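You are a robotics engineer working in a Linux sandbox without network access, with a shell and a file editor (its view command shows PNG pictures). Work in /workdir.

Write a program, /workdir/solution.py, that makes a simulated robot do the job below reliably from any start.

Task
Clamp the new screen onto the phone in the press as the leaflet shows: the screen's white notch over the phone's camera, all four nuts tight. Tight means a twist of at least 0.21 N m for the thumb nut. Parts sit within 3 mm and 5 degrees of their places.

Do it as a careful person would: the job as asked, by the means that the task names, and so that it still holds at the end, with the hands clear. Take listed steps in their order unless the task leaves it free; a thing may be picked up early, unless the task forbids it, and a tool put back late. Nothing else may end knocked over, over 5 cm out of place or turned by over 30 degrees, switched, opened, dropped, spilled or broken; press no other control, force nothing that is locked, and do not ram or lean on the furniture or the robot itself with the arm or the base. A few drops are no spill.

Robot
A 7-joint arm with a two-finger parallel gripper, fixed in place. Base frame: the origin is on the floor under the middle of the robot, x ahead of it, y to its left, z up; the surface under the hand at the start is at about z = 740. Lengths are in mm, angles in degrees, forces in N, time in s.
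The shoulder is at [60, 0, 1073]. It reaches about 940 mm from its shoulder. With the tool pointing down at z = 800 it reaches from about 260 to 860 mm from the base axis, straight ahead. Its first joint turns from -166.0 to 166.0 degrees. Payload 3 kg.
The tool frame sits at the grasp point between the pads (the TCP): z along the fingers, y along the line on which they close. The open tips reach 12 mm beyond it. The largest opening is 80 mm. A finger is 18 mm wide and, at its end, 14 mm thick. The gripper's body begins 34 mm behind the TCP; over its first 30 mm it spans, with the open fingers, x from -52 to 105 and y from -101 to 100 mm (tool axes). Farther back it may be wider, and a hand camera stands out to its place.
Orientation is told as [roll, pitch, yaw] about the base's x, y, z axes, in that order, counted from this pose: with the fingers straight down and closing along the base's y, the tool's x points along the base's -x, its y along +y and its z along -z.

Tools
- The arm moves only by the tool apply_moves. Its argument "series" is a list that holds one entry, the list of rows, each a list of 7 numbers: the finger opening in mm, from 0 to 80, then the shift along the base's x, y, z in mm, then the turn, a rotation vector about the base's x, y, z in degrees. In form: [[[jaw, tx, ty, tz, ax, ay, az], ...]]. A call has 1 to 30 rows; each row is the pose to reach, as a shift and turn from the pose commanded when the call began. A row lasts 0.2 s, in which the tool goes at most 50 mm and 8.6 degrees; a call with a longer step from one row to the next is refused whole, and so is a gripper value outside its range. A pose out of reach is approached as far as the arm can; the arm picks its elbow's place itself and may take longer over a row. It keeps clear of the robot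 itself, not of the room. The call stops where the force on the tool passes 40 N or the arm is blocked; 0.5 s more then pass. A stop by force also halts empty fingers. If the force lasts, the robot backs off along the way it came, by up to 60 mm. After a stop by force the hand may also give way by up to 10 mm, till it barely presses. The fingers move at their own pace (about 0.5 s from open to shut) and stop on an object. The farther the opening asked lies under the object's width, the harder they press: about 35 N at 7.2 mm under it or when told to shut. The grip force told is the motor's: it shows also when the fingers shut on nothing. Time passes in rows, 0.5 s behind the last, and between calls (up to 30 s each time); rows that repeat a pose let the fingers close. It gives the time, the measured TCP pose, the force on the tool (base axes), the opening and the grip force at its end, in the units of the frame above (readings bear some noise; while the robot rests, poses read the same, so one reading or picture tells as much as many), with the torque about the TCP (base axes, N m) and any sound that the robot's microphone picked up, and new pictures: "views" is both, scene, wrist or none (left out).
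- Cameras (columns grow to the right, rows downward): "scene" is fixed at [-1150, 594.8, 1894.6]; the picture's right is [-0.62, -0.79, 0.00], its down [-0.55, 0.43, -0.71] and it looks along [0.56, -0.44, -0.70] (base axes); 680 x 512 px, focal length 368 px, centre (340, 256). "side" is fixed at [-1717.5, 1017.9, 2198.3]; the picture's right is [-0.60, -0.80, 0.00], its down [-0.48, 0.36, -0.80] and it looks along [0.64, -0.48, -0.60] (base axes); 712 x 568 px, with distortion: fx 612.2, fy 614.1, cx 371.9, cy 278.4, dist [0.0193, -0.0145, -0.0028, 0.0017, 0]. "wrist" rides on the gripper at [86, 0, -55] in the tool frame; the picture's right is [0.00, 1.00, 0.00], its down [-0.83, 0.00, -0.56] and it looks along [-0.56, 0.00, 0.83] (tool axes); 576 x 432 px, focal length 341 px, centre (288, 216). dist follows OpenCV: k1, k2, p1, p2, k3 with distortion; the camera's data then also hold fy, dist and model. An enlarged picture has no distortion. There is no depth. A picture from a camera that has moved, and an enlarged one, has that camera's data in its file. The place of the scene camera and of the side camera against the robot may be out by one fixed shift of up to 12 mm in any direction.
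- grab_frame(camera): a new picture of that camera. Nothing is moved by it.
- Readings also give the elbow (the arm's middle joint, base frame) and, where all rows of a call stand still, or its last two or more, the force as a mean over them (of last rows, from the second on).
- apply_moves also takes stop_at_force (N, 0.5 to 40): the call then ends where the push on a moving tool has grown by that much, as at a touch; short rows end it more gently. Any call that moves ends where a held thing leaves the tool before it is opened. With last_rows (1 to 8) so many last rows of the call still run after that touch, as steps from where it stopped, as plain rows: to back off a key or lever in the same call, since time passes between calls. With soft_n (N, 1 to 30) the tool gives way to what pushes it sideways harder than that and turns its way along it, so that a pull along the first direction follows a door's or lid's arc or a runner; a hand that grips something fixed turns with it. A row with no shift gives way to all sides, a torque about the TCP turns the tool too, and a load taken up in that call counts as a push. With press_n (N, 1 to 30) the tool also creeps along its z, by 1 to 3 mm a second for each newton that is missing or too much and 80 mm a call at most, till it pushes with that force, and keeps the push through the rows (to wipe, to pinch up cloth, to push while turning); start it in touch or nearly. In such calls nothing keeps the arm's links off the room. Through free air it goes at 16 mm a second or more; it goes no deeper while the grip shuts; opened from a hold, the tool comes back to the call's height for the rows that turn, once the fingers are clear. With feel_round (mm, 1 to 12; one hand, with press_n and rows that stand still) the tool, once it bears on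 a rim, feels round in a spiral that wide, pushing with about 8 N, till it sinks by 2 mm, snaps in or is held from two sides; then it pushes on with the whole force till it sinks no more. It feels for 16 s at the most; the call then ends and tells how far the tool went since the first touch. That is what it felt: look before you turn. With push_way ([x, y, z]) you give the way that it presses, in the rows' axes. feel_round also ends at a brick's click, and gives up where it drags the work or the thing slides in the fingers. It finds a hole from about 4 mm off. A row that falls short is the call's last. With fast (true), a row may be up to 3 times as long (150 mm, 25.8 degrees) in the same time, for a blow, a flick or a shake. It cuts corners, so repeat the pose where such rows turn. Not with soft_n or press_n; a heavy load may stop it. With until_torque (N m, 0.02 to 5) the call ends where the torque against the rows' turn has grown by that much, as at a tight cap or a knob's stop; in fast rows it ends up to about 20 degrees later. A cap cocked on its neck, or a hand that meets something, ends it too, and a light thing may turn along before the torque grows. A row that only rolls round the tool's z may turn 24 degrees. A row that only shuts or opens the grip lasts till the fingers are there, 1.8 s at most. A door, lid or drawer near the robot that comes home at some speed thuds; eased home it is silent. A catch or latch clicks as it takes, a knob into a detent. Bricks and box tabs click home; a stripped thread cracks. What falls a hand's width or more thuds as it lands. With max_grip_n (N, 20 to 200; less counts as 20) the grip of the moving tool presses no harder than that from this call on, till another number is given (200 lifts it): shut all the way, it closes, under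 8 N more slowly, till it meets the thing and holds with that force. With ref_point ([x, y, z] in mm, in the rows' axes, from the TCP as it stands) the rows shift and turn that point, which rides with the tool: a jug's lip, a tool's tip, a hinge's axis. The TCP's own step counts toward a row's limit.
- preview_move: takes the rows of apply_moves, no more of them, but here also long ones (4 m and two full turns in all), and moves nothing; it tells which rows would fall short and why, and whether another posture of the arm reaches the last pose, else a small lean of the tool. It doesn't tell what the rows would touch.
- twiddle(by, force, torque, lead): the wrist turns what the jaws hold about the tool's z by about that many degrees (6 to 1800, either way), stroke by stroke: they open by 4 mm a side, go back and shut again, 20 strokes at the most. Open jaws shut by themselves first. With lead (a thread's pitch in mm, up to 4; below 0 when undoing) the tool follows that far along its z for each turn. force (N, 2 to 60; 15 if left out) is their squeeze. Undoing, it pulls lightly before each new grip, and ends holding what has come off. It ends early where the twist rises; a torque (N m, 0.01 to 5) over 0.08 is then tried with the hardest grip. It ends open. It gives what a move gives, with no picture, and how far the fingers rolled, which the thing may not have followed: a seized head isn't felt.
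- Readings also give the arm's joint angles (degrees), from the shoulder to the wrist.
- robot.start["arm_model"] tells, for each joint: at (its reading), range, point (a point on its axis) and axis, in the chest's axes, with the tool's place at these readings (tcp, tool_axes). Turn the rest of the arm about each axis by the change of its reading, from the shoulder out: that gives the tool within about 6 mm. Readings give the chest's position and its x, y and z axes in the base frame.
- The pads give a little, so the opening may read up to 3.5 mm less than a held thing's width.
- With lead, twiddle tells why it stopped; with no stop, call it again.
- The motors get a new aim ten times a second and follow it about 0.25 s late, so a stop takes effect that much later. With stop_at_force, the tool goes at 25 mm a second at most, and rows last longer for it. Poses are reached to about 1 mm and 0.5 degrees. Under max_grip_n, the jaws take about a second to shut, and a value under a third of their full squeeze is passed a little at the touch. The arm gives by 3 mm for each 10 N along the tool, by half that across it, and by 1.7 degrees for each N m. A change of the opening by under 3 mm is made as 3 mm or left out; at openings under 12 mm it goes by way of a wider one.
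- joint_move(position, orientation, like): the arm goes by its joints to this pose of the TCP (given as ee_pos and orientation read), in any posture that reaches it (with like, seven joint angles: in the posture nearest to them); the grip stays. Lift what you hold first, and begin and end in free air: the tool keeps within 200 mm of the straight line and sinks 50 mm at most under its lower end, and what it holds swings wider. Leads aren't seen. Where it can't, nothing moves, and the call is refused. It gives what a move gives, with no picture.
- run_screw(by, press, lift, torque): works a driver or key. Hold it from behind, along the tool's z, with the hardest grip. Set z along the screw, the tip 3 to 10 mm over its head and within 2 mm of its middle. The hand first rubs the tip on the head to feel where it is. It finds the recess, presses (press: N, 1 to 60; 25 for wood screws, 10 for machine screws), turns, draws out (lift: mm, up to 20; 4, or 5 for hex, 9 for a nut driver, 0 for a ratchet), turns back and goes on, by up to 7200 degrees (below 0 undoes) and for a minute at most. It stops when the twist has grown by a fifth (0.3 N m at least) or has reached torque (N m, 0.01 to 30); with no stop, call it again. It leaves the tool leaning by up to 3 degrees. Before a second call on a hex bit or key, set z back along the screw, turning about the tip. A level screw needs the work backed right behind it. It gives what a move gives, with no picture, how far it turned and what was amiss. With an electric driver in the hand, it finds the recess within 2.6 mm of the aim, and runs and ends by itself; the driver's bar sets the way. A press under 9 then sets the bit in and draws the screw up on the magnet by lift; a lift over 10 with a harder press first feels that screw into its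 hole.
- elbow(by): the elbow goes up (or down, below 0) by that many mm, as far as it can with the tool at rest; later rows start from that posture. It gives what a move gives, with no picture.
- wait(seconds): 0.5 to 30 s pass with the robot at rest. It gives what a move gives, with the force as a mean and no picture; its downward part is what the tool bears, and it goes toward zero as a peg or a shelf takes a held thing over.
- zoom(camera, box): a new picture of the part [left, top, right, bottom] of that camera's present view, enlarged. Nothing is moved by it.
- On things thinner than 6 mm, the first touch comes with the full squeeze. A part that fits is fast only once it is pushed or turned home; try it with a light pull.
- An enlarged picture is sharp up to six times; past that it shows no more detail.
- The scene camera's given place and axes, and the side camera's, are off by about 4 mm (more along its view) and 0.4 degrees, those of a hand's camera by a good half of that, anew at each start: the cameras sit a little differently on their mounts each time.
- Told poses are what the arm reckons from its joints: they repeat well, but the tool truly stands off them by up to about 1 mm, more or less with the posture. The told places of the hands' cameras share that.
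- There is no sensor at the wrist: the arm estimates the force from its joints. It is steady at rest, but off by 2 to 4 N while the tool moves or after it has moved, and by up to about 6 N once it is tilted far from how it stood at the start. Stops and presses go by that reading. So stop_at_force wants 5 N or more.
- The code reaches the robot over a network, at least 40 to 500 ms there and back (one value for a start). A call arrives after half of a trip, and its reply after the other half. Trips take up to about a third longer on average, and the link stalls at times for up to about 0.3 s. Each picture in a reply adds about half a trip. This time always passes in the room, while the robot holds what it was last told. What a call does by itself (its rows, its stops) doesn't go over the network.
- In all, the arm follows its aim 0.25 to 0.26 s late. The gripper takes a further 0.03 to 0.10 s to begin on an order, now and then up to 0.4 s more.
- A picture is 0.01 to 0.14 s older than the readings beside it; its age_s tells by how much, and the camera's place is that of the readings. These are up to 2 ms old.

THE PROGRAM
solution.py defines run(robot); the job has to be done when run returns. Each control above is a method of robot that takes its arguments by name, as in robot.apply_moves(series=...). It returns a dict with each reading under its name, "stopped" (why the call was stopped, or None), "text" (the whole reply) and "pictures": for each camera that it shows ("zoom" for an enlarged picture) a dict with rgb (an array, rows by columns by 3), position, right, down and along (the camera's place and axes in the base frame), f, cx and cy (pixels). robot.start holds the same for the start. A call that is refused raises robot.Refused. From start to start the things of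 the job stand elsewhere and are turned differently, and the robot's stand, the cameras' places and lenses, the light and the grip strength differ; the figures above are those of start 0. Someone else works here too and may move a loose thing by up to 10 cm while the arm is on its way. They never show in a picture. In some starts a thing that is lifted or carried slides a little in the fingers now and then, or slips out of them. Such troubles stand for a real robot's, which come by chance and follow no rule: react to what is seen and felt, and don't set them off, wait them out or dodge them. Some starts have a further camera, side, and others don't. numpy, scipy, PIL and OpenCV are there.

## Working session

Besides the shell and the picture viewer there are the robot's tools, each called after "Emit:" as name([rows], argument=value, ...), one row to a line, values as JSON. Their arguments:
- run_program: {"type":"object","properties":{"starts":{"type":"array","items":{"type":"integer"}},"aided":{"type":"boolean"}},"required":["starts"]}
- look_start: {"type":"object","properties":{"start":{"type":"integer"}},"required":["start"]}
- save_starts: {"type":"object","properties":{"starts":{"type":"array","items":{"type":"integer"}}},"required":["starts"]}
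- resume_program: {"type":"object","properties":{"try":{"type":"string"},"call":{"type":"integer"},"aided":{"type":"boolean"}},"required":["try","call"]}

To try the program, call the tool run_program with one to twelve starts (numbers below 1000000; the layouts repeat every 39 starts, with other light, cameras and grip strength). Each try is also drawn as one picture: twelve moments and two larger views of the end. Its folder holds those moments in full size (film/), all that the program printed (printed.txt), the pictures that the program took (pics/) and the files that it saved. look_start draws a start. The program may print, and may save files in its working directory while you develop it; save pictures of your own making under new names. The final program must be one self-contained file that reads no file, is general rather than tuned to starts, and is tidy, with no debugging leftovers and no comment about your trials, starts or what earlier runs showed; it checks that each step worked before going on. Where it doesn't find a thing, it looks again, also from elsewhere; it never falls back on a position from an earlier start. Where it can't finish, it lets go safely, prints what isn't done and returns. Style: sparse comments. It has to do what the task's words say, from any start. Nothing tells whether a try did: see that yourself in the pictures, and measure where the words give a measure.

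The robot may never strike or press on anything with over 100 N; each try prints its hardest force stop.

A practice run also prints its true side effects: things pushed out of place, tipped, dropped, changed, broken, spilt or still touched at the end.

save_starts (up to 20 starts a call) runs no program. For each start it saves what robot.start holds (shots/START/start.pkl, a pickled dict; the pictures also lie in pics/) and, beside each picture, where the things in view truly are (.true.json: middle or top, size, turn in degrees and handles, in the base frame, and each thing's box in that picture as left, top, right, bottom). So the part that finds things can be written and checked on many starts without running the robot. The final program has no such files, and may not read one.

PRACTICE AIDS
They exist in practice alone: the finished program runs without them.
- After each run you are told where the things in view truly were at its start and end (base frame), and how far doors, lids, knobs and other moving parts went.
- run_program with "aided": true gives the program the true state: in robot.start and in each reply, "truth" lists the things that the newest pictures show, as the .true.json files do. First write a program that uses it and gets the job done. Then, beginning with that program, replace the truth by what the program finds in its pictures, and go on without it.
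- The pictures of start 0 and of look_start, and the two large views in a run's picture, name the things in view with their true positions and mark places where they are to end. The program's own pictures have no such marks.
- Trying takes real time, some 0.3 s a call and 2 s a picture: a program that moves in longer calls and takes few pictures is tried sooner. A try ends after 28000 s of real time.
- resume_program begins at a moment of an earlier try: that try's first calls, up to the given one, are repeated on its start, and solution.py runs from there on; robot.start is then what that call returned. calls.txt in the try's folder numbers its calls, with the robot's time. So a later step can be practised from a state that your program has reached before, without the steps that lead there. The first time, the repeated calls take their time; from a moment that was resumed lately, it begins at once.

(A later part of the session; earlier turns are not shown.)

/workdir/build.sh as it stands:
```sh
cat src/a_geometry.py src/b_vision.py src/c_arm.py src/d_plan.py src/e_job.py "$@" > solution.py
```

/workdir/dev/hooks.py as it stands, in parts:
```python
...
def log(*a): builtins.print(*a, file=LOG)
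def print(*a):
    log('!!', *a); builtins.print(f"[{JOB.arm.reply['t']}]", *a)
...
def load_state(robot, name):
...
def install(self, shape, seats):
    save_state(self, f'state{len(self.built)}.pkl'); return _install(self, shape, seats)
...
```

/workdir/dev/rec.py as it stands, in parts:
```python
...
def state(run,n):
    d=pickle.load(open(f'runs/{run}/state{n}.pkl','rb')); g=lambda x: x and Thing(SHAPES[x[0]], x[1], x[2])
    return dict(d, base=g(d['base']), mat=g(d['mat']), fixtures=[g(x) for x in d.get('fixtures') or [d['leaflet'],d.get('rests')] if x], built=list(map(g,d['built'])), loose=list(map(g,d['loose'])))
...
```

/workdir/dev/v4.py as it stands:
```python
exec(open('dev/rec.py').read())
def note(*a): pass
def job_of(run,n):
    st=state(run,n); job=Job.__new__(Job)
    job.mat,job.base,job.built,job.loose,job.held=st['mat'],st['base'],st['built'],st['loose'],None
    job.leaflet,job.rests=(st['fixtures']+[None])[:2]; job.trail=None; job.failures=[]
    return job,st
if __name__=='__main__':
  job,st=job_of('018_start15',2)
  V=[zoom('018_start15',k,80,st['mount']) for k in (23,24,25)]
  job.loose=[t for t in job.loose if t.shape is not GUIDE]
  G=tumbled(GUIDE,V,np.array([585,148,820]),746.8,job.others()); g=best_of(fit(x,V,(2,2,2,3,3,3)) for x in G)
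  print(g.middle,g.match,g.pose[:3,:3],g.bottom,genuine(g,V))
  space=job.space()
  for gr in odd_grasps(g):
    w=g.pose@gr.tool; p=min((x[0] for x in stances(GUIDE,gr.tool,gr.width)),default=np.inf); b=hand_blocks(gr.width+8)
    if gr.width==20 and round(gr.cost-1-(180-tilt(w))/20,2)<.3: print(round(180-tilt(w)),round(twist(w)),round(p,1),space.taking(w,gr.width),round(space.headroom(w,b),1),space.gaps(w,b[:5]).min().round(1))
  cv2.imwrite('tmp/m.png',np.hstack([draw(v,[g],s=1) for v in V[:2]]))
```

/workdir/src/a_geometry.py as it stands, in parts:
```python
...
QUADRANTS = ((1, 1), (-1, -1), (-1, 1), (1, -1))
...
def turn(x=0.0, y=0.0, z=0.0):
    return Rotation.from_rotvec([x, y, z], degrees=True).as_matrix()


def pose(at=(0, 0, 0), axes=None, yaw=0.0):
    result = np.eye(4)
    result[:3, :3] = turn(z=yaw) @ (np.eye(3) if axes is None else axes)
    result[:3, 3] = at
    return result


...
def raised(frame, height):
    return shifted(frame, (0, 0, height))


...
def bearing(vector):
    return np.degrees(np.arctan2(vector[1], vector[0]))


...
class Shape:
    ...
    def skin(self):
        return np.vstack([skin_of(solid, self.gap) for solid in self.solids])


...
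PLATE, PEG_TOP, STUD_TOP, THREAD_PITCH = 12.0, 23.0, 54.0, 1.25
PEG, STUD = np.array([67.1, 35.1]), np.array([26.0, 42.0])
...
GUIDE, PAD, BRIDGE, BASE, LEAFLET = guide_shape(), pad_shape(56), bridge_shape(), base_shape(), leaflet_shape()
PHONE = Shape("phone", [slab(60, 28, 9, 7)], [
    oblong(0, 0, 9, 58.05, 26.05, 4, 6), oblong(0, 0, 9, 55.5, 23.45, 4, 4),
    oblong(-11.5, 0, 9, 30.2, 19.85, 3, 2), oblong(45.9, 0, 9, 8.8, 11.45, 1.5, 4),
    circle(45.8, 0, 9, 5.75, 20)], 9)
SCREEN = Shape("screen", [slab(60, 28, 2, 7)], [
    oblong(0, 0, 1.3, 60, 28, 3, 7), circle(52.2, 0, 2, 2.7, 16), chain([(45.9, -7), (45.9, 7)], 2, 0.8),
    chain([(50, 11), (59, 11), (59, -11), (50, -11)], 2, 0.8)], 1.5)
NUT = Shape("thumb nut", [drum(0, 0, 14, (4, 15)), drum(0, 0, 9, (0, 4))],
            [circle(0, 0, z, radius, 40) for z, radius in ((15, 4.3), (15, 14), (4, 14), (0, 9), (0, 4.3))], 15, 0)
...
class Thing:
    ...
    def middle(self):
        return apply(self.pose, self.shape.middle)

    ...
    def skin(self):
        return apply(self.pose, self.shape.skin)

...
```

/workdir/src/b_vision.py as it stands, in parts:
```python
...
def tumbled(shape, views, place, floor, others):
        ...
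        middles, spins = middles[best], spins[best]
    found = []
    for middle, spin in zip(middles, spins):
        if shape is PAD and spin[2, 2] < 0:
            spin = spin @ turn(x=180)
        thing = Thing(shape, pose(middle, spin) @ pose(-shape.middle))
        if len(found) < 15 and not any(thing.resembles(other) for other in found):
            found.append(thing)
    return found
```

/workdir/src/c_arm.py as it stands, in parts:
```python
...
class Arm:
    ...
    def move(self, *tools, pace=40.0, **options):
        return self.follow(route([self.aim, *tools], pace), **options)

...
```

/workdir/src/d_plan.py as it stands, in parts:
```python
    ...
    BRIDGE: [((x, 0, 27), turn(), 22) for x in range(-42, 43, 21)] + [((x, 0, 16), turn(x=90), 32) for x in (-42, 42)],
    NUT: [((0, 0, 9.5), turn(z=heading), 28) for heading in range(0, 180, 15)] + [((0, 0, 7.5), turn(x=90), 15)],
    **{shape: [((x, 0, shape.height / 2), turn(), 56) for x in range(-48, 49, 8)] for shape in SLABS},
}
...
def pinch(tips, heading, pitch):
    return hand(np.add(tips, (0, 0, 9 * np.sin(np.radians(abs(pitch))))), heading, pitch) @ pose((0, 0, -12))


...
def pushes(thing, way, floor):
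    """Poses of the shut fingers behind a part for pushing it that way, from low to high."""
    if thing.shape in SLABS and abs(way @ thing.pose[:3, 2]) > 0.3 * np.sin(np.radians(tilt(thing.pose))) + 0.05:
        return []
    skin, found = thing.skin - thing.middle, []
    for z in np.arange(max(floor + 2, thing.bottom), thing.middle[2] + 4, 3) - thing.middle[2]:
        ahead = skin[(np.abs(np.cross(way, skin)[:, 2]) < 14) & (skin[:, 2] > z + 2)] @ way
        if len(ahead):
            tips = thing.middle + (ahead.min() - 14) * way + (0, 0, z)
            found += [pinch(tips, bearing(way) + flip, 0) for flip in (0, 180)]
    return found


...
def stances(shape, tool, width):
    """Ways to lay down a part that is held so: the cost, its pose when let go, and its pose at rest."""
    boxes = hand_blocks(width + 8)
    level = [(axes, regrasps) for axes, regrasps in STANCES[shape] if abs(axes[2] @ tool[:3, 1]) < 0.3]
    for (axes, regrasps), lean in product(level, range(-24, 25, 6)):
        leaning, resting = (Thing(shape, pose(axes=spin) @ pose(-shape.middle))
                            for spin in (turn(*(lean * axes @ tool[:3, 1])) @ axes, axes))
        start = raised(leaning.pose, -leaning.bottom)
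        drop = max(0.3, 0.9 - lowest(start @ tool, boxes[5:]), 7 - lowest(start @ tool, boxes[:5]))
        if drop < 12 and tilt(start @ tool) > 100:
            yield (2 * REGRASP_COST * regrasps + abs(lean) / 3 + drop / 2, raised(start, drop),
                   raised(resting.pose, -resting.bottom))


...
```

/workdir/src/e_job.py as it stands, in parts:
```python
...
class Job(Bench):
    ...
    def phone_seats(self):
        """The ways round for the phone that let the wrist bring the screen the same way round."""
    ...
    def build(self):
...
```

View /workdir/tmp/m.png

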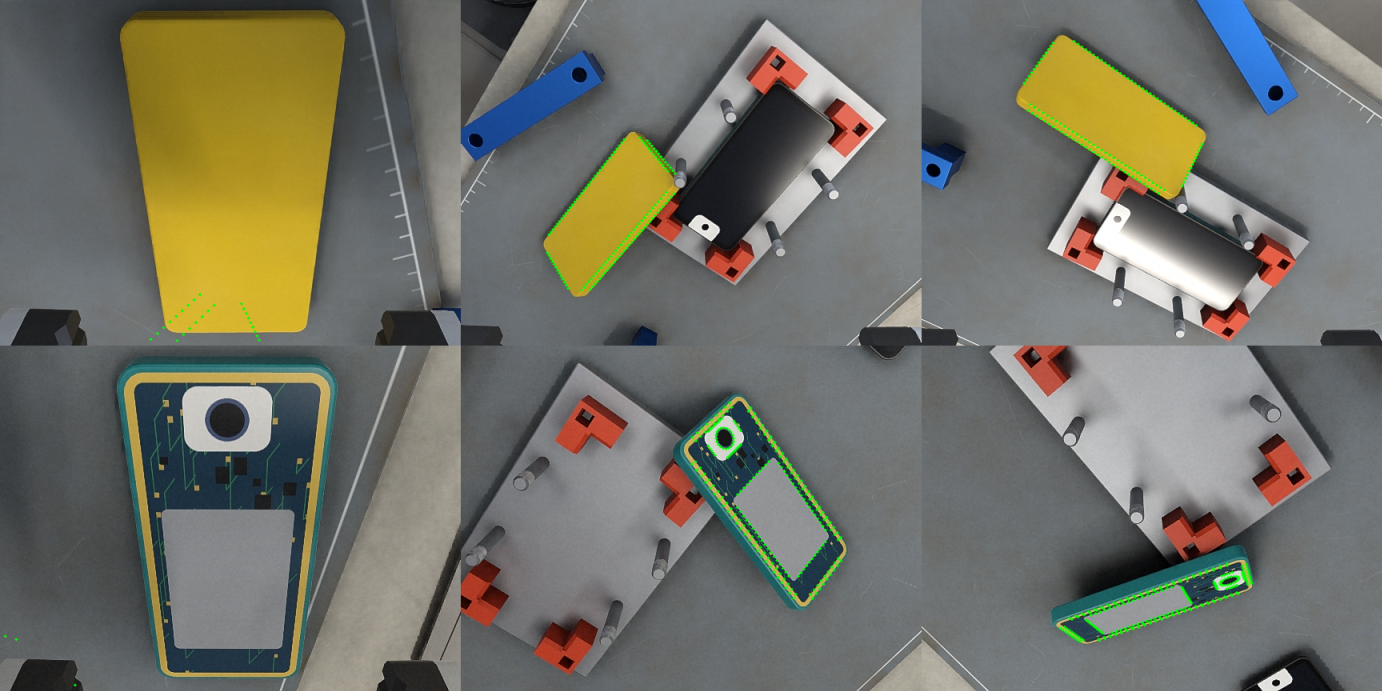

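```bash
cd /workdir && cat > dev/ed.py <<'EOF'
def sub(f, a, b):
    s=open(f).read(); assert s.count(a)==1, (f, a, s.count(a)); open(f,'w').write(s.replace(a,b))
def between(f, a, b, new):
    s=open(f).read(); i=s.index(a); j=s.index(b,i); open(f,'w').write(s[:i]+new+s[j:])
A,B,C,D,E=(f'src/{n}.py' for n in ('a_geometry','b_vision','c_arm','d_plan','e_job'))
EOF
python3 - <<'EOF'
exec(open('dev/ed.py').read())
between(D, '    skin, found = thing.skin - thing.middle, []', '    return found', '''    skin, side, found = thing.skin - thing.middle, np.cross((0, 0, 1), way), []
    heights = np.arange(max(floor + 2, thing.bottom), thing.middle[2] + 4, 3) - thing.middle[2]
    for z, offset in product(heights, (0, -12, 12)):
        ahead = skin[(np.abs(skin @ side - offset) < 14) & (skin[:, 2] > z + 2)] @ way
        if len(ahead) > 20:
            tips = thing.middle + (ahead.min() - 14) * way + offset * side + (0, 0, z)
            found += [pinch(tips, bearing(way) + flip, 0) for flip in (0, 180)]
''')
sub(D, '''    NUT: [((0, 0, 9.5), turn(z=heading), 28) for heading in range(0, 180, 15)] + [((0, 0, 7.5), turn(x=90), 15)],
''','''    NUT: [((0, 0, z), turn(z=heading), 28) for z in (7, 10) for heading in range(0, 180, 15)],
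''')
sub(D, "abs(lean) / 3 + drop / 2", "lean ** 2 / 40 + drop / 2")
EOF
python3 dev/v5.py | cut -c1-150
cat > dev/res.py <<'EOF'

def resume_drop(robot, run, n, shape, place):
    job = load_state(robot, f'/workdir/runs/{run}/state{n}.pkl')
    alike = [t for t in job.loose if t.shape is shape]
    job.loose.remove(min(alike, key=lambda t: np.linalg.norm(t.middle - job.base.middle)))
    job.trail = np.array(place, float); job.arm.move(raised(job.arm.aim, 50), pace=15.0)
    seats = {GUIDE: [pose((*(PEG - 6.5) * way, PLATE), yaw=bearing(way) - 45) for way in QUADRANTS],
             PHONE: job.phone_seats(), SCREEN: job.built and [raised(job.built[-1].pose, PHONE.height)],
             PAD: job.built and [raised(job.built[-1].pose, SCREEN.height) @ pose(yaw=yaw) for yaw in (0, 180)],
             BRIDGE: [pose((x, 0, PLATE), yaw=yaw) for x in (-STUD[0], STUD[0]) for yaw in (90, -90)],
             NUT: [pose((*STUD * way, STUD_TOP - 3), yaw=yaw) for yaw in range(0, 360, 40) for way in QUADRANTS]}[shape]
    try:
        job.install(shape, seats); print('DONE')
    except Stuck as e:
        print('STUCK', e)
EOF
cat > dev/mkres.sh <<'EOF'
# usage: mkres.sh run k  -> builds a resume program for the k-th slip of that run, prints the call
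python3 - $1 $2 <<'EOP'
import sys,re
run,k=sys.argv[1],int(sys.argv[2]); found=[]
for l in open(f'runs/{run}/log.txt'):
    m=re.match(r'saved state(\d+)',l)
    if m: n=int(m.group(1))
    m=re.match(r'(\S+) SLIP \[(.*?)\]',l)
    if m: found.append((n,m.group(1),m.group(2).split()))
n,t,p=found[k]
shape=(['GUIDE']*4+['PHONE','SCREEN','PAD']+['BRIDGE']*2+['NUT']*4)[n]
open('dev/h9.py','w').write(f"\ndef run(robot): resume_drop(robot, '{run}', {n}, {shape}, ({', '.join(p)}))\n")
print(shape,t,[l.strip() for l in open(f'runs/{run}/calls.txt') if f' {t} s' in l])
EOP
sh build.sh dev/hooks.py dev/res.py dev/h9.py
EOF
sh dev/mkres.sh 022_start3 -1
```

```text
[406.84 -67.64 768.47] 0.9183673469387755 [ 88.37 -62.99  20.68] [-0.04 -0.67  0.74] 1.208840250118783
1.852471113204956
83.5 [ 88.37 -62.99  47.56] [ 80.36 -40.53   0.  ] True
94.8 [ 88.37 -62.99  47.56] [ 53.57 -27.02   0.  ] True
102.6 [ 88.37 -62.99  47.56] [ 27.41 -41.82   0.  ] True
108.2 [ 88.37 -62.99  47.56] [ 22.38 -19.98   0.  ] True
114.4 [ 88.37 -62.99  47.56] [ 26.79 -13.51   0.  ] True
[330.27 595.86 768.24] 0.9979338842975206 [-84.84  73.82  20.4 ] [-0.62  0.19  0.76] 1.8773404189846588
1.8651130199432373
59.2 [-91.3   -3.72  31.21] [-5.74 79.79  0.  ] False
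74.1 [-91.3   -3.72  31.21] [-3.59 49.87  0.  ] False
89.2 [-84.85  73.82  46.68] [-22.92  66.14  -0.  ] True
92.4 [-84.85  73.82  46.68] [-28.04  41.4   -0.  ] True
96.5 [-84.85  73.82  46.68] [-22.43  33.12  -0.  ] True
flipped 9.8 48.68014855362852 171.00000000000003 35.942390364361636 114.0 89.99999999999999 7.084780728723274 123.00000000000001
rim 5.2 19.333234590241844 151.9253664747436 5.505697198965004 12.000000000000018 0.0 3.811394397930009 129.00000000000003
PAD 579.7 ['276 579.7 s apply_moves']
```

```bash
cd /workdir && ls && ls src dev && wc -l src/* && cat build.sh final.sh dev/mkres.sh
```

```text
build.sh
dev
final.sh
pics
runs
shots
solution.py
src
start0
tmp
dev:
drop.py
e1.py
e2.py
e3.py
e4.py
ed.py
g1.py
g2.py
g3.py
geo.py
h1.py
h2.py
h3.py
h4.py
h5.py
h6.py
h7.py
h8.py
h9.py
hooks.py
lay.py
lib.py
mkres.sh
mont.py
nu.py
rec.py
res.py
st.py
sum.py
t1.py
t2.py
t3.py
t4.py
t5.py
t6.py
tq.py
u1.py
u2.py
u3.py
v1.py
v2.py
v3.py
v4.py
v5.py
v6.py
z.py

src:
a_geometry.py
b_vision.py
c_arm.py
d_plan.py
e_job.py
  320 src/a_geometry.py
  372 src/b_vision.py
  152 src/c_arm.py
  172 src/d_plan.py
  667 src/e_job.py
 1683 total
cat src/a_geometry.py src/b_vision.py src/c_arm.py src/d_plan.py src/e_job.py "$@" > solution.py
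cat src/a_geometry.py src/b_vision.py src/c_arm.py src/d_plan.py src/e_job.py | grep -Ev "^\s*(if .*: )?note\(" > solution.py
python3 -c "import ast;ast.parse(open('solution.py').read())" && grep -n "[^.]note(" solution.py
# usage: mkres.sh run k  -> builds a resume program for the k-th slip of that run, prints the call
python3 - $1 $2 <<'EOP'
import sys,re
run,k=sys.argv[1],int(sys.argv[2]); found=[]
for l in open(f'runs/{run}/log.txt'):
    m=re.match(r'saved state(\d+)',l)
    if m: n=int(m.group(1))
    m=re.match(r'(\S+) SLIP \[(.*?)\]',l)
    if m: found.append((n,m.group(1),m.group(2).split()))
n,t,p=found[k]
shape=(['GUIDE']*4+['PHONE','SCREEN','PAD']+['BRIDGE']*2+['NUT']*4)[n]
open('dev/h9.py','w').write(f"\ndef run(robot): resume_drop(robot, '{run}', {n}, {shape}, ({', '.join(p)}))\n")
print(shape,t,[l.strip() for l in open(f'runs/{run}/calls.txt') if f' {t} s' in l])
EOP
sh build.sh dev/hooks.py dev/res.py dev/h9.py
```

```bash
cd /workdir && cat src/a_geometry.py
```

```text
"""Builds the screen press as its leaflet shows: guides, phone, screen, pad, bridges, nuts.

Parts are found by fitting edge models to pictures from the wrist camera. Lengths are in mm,
angles in degrees, and poses are 4 x 4 matrices in the base frame.
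"""
from collections import namedtuple
from functools import cached_property
from itertools import product

import cv2
import numpy as np
from scipy import fft, ndimage
from scipy.spatial import ConvexHull
from scipy.spatial.transform import Rotation

BENCH_Z = 740.0
SHOULDER = np.array([60.0, 0.0, 1073.0])
DOWN = np.diag([-1.0, 1.0, -1.0])
QUADRANTS = ((1, 1), (-1, -1), (-1, 1), (1, -1))


class Stuck(Exception):
    """The job cannot go on."""


class Mishap(Exception):
    """A step did not work and is to be tried again."""


# Poses

def turn(x=0.0, y=0.0, z=0.0):
    return Rotation.from_rotvec([x, y, z], degrees=True).as_matrix()


def pose(at=(0, 0, 0), axes=None, yaw=0.0):
    result = np.eye(4)
    result[:3, :3] = turn(z=yaw) @ (np.eye(3) if axes is None else axes)
    result[:3, 3] = at
    return result


def inverse(frame):
    return pose(-frame[:3, 3] @ frame[:3, :3], frame[:3, :3].T)


def apply(frame, points):
    return np.asarray(points, float) @ frame[:3, :3].T + frame[:3, 3]


def shifted(frame, shift):
    return pose(frame[:3, 3] + shift, frame[:3, :3])


def raised(frame, height):
    return shifted(frame, (0, 0, height))


def nudged(frame, change, axes, pivot):
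    """Shifts a pose and turns it about a pivot; the change is told along the given axes."""
    spin = turn(*(axes @ change[3:]))
    return pose(spin @ (frame[:3, 3] - pivot) + pivot + axes @ change[:3], spin @ frame[:3, :3])


def rotvec(axes):
    return Rotation.from_matrix(axes).as_rotvec(degrees=True)


def change_to(end, start):
    """The shift and the rotation vector that lead from one pose to another."""
    return np.r_[end[:3, 3] - start[:3, 3], rotvec(end[:3, :3] @ start[:3, :3].T)]


def apart(a, b):
    """Distance and angle between two poses."""
    return np.linalg.norm(change_to(a, b).reshape(2, 3), axis=1)


def bearing(vector):
    return np.degrees(np.arctan2(vector[1], vector[0]))


def tilt(frame):
    return np.degrees(np.arccos(np.clip(frame[2, 2], -1, 1)))


def wrap(angle, low=-180.0):
    return (angle - low) % 360 + low


# Models of the parts

def line(a, b, gap):
    """Samples of a straight edge, as rows of point and direction."""
    a, b = np.array(a, float), np.array(b, float)
    length = np.linalg.norm(b - a)
    count = max(1, round(length / gap) - 1)
    share = np.arange(1, count + 1)[:, None] / (count + 1)
    return np.c_[a + share * (b - a), np.tile((b - a) / length, (count, 1))]


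def chain(corners, z, gap):
    return np.vstack([line((*a, z), (*b, z), gap) for a, b in zip(corners, corners[1:])])


def oblong(x, y, z, half_x, half_y, gap, corner=0.0):
    sides = [line((x + corner - half_x, y + s * half_y, z), (x - corner + half_x, y + s * half_y, z), gap)
             for s in (1, -1)]
    ends = [line((x + s * half_x, y + corner - half_y, z), (x + s * half_x, y - corner + half_y, z), gap)
            for s in (1, -1)]
    return np.vstack(sides + ends)


def circle(x, y, z, radius, count):
    angle = np.arange(count) * 2 * np.pi / count
    cos, sin, zero = np.cos(angle), np.sin(angle), np.zeros(count)
    return np.c_[x + radius * cos, y + radius * sin, z + zero, -sin, cos, zero]


def uprights(corners, low, high, gap):
    return np.vstack([line((*corner, low), (*corner, high), gap) for corner in corners])


def moved_edges(frame, edges):
    return np.c_[apply(frame, edges[:, :3]), edges[:, 3:] @ frame[:3, :3].T]


def block(xs, ys, zs):
    return np.array(list(product(xs, ys, zs)), float)


def drum(x, y, radius, zs):
    return np.vstack([circle(x, y, z, radius, 24)[:, :3] for z in zs])


def slab(half_x, half_y, height, corner):
    return np.vstack([drum(i * (half_x - corner), j * (half_y - corner), corner, (0, height))
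                      for i, j in QUADRANTS])


def faces_of(solid):
    """Planes of a convex solid, as rows of outward normal and offset."""
    return np.unique(ConvexHull(solid).equations.round(4), axis=0)


def skin_of(solid, gap):
    """Points spread over the surface of a convex solid."""
    points = []
    for a, b, c in solid[ConvexHull(solid).simplices]:
        count = int(max(map(np.linalg.norm, (b - a, c - a, c - b))) / gap) + 1
        i, j = np.triu_indices(count + 1)
        points.append(a + (np.outer(i, b - a) + np.outer(count - j, c - a)) / count)
    points = np.vstack(points)
    return points[np.unique((points / gap).round(), axis=0, return_index=True)[1]]


class Shape:
    """A kind of thing, standing on z = 0: its convex solids and the edges that show in pictures."""

    def __init__(self, name, solids, edges, outline_z, period=360, colour=None, gap=2.0):
        self.name, self.solids, self.edges = name, solids, np.vstack(edges)
        self.outline_z, self.period, self.colour, self.gap = outline_z, period, colour, gap
        self.faces = [faces_of(solid) for solid in solids]
        corners = np.vstack(solids)
        self.corners = block(*zip(corners.min(0), corners.max(0)))
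        self.middle = self.corners.mean(0)
        self.height = corners[:, 2].max()
        self.radius = np.linalg.norm((corners - self.middle)[:, :2], axis=1).max()

    @cached_property
    def skin(self):
        return np.vstack([skin_of(solid, self.gap) for solid in self.solids])


def is_red(r, g, b):
    return (r > 1.5 * g) & (r > 1.5 * b)


def is_blue(r, g, b):
    return (b > 1.9 * r) & (b > 1.25 * g)


def is_yellow(r, g, b):
    return (r > 1.7 * b) & (g > 1.6 * b) & (r < 1.5 * g)


def guide_shape():
    arm = np.vstack([block((-13, 0), (0, 13), (0, 16.5)), block((-13, 0), (2.2, 13), (20,))])
    half = np.vstack([
        chain([(13, 13), (-13, 13), (-13, 2.2), (0, 2.2)], 20, 1.5),
        chain([(13, 13), (-13, 13), (-13, 0), (0, 0)], 0, 2.5),
        chain([(10.25, 10.25), (2.75, 10.25), (2.75, 2.75)], 20, 1.0),
        chain([(10.25, 10.25), (2.75, 10.25), (2.75, 2.75)], 0, 1.5),
        chain([(-13, 0), (0, 0)], 16.5, 2.5),
        uprights([(-13, 13)], 0, 20, 2.0), uprights([(-13, 0)], 0, 16.5, 2.0)])
    return Shape("corner guide", [block((0, 13), (0, 13), (0, 20)), arm, arm[:, [1, 0, 2]]],
                 [half, half[:, [1, 0, 2, 4, 3, 5]], uprights([(13, 13)], 0, 20, 2.0)], 20, colour=is_red)


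def bridge_shape():
    legs = [block((s * 34, s * 50), (-8, 8), (0, 22)) for s in (1, -1)]
    edges = [oblong(0, 0, 31.9, 51.8, 10.8, 3), oblong(0, 0, 22.1, 51.9, 10.9, 5),
             uprights(product((-51.9, 51.9), (-10.9, 10.9)), 22, 32, 3)]
    for s, leg in zip((1, -1), legs):
        edges += [circle(s * 42, 0, 32, 4.7, 20), oblong(s * 42, 0, 0, 8, 8, 4), uprights(leg[::2, :2], 0, 22, 4)]
    return Shape("clamp bridge", [block((-52, 52), (-11, 11), (22, 32))] + legs, edges, 32, 180, is_blue)


def pad_shape(width):
    return Shape("press pad", [slab(60, width / 2, 10, 7)],
                 [oblong(0, 0, z, 59.8, width / 2 - 0.2, 3, 7) for z in (0.5, 9.6)], 10, 180, is_yellow)


def base_shape():
    solids, edges = [block((-85, 85), (-55, 55), (0, PLATE))], [oblong(0, 0, 11.8, 84.6, 54.7, 4)]
    for i, j in QUADRANTS:
        x, y = PEG * (i, j)
        solids.append(np.vstack([block((x - 3.5, x + 3.5), (y - 3.5, y + 3.5), (PLATE, PEG_TOP - 2)),
                                 block((x - 2.1, x + 2.1), (y - 2.1, y + 2.1), (PEG_TOP,))]))
        edges.append(oblong(x, y, PEG_TOP, 2.13, 2.13, 1.0))
        x, y = STUD * (i, j)
        solids.append(np.vstack([drum(x, y, 4, (PLATE, STUD_TOP - 1.5)), drum(x, y, 3, (STUD_TOP,))]))
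        edges.append(circle(x, y, STUD_TOP, 2.96, 20))
    return Shape("press base", solids, edges, PLATE, 180)


def with_parts(shape, parts):
    """The shape with the parts as one; they are posed in its frame."""
    return Shape(shape.name, shape.solids + [apply(part.pose, solid) for part in parts for solid in part.shape.solids],
                 [shape.edges] + [moved_edges(part.pose, part.shape.edges[::2]) for part in parts], shape.outline_z)


def leaflet_shape():
    lean = pose((0, 0, -2), turn(x=61))
    edges = np.vstack([oblong(0, 150, 0, 210, 150, 12), oblong(0, 137, 0, 202, 129, 12)])
    return Shape("leaflet", [apply(lean, block((-210, 210), (0, 300), (-3, 0)))],
                 [moved_edges(lean, edges)], 0, gap=12.0)


PLATE, PEG_TOP, STUD_TOP, THREAD_PITCH = 12.0, 23.0, 54.0, 1.25
PEG, STUD = np.array([67.1, 35.1]), np.array([26.0, 42.0])
MAT_SIZE, MAT_HEIGHT, REST_HEIGHT = np.array([429.0, 174.5]), 6.0, 8.0

GUIDE, PAD, BRIDGE, BASE, LEAFLET = guide_shape(), pad_shape(56), bridge_shape(), base_shape(), leaflet_shape()
PHONE = Shape("phone", [slab(60, 28, 9, 7)], [
    oblong(0, 0, 9, 58.05, 26.05, 4, 6), oblong(0, 0, 9, 55.5, 23.45, 4, 4),
    oblong(-11.5, 0, 9, 30.2, 19.85, 3, 2), oblong(45.9, 0, 9, 8.8, 11.45, 1.5, 4),
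    circle(45.8, 0, 9, 5.75, 20)], 9)
SCREEN = Shape("screen", [slab(60, 28, 2, 7)], [
    oblong(0, 0, 1.3, 60, 28, 3, 7), circle(52.2, 0, 2, 2.7, 16), chain([(45.9, -7), (45.9, 7)], 2, 0.8),
    chain([(50, 11), (59, 11), (59, -11), (50, -11)], 2, 0.8)], 1.5)
NUT = Shape("thumb nut", [drum(0, 0, 14, (4, 15)), drum(0, 0, 9, (0, 4))],
            [circle(0, 0, z, radius, 40) for z, radius in ((15, 4.3), (15, 14), (4, 14), (0, 9), (0, 4.3))], 15, 0)
RESTS = Shape("screen rests", [block((-30, 30), (-16, 16), (-REST_HEIGHT, 0))], [np.empty((0, 6))], 0)
MAT = Shape("mat", [block(*zip(-MAT_SIZE, MAT_SIZE), (-MAT_HEIGHT, 0))], [oblong(0, 0, 0, *MAT_SIZE, 8, 8)],
            0, 180, gap=50.0)
SLABS = (PHONE, SCREEN, PAD)
# The other pose in which a part looks much the same.
REVERSED = {PHONE: pose(yaw=180), SCREEN: pose(yaw=180), NUT: pose((0, 0, NUT.height), turn(x=180)),
            GUIDE: pose((0, 0, GUIDE.height), turn(x=180), 90)}


class Thing:
    def __init__(self, shape, frame, match=1.0):
        self.shape, self.pose, self.match = shape, frame, match

    @property
    def merit(self):
        """The match, less a little for lying tipped over, which is the less likely."""
        return self.match - 0.04 * (self.pose[2, 2] < 0.7)

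    @property
    def middle(self):
        return apply(self.pose, self.shape.middle)

    @property
    def corners(self):
        return apply(self.pose, self.shape.corners)

    @property
    def skin(self):
        return apply(self.pose, self.shape.skin)

    @property
    def bottom(self):
        return apply(self.pose, np.vstack(self.shape.solids))[:, 2].min()

    def either_way(self):
        return [self] + [Thing(self.shape, self.pose @ way) for shape, way in REVERSED.items() if shape is self.shape]

    def resembles(self, other):
        """Tells whether the two lie much alike, leaving aside turns that change nothing."""
        axes = (self.pose[:3, :3] * other.pose[:3, :3]).sum(0)
        along = {0: 1, 180: abs(axes[0]), 360: axes[0]}[self.shape.period]
        return np.linalg.norm(self.middle - other.middle) < 4 and min(along, axes[2]) > 0.97

    def overlaps(self, other, margin):
        cores = np.vstack([0.75 * solid + 0.25 * solid.mean(0) for solid in self.shape.solids]
                          + [solid.mean(0) for solid in self.shape.solids if margin > 0])
        points = apply(inverse(other.pose) @ self.pose, cores)
        return any(((points @ faces[:, :3].T + faces[:, 3]).max(1) < margin).any() for faces in other.shape.faces)

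    def clashes(self, other):
        twin = self.shape is other.shape and np.linalg.norm(self.middle - other.middle) < 12
        return twin or self.overlaps(other, 1) or other.overlaps(self, 1)


def off_mat(mat, points, margin=0.0):
    return (np.abs(apply(inverse(mat.pose), points)[:, :2]) > MAT_SIZE + margin).any(1)


def hand_blocks(jaw):
    """Boxes round the fingers, the hand, its camera and the wrist, in the tool frame."""
    boxes = [((-22, 22), (-102, 102), (-70, -34)), ((-32, 32), (-102, 102), (-115, -70)),
             ((-53, -30), (-17, 17), (-83, -45)), ((75, 109), (-14, 14), (-83, -48)),
             ((-55, 55), (-90, 90), (-230, -115))]
    for side in (1, -1):
        for half, near, far, zs in ((9, 0, 14.5, (-6, 12)), (10.5, 5, 21, (-16, -6)), (10.5, 5, 26, (-34, -16))):
            boxes.append(((-half, half), sorted((side * (jaw / 2 + near), side * (jaw / 2 + far))), zs))
    return np.array(boxes, float)
```

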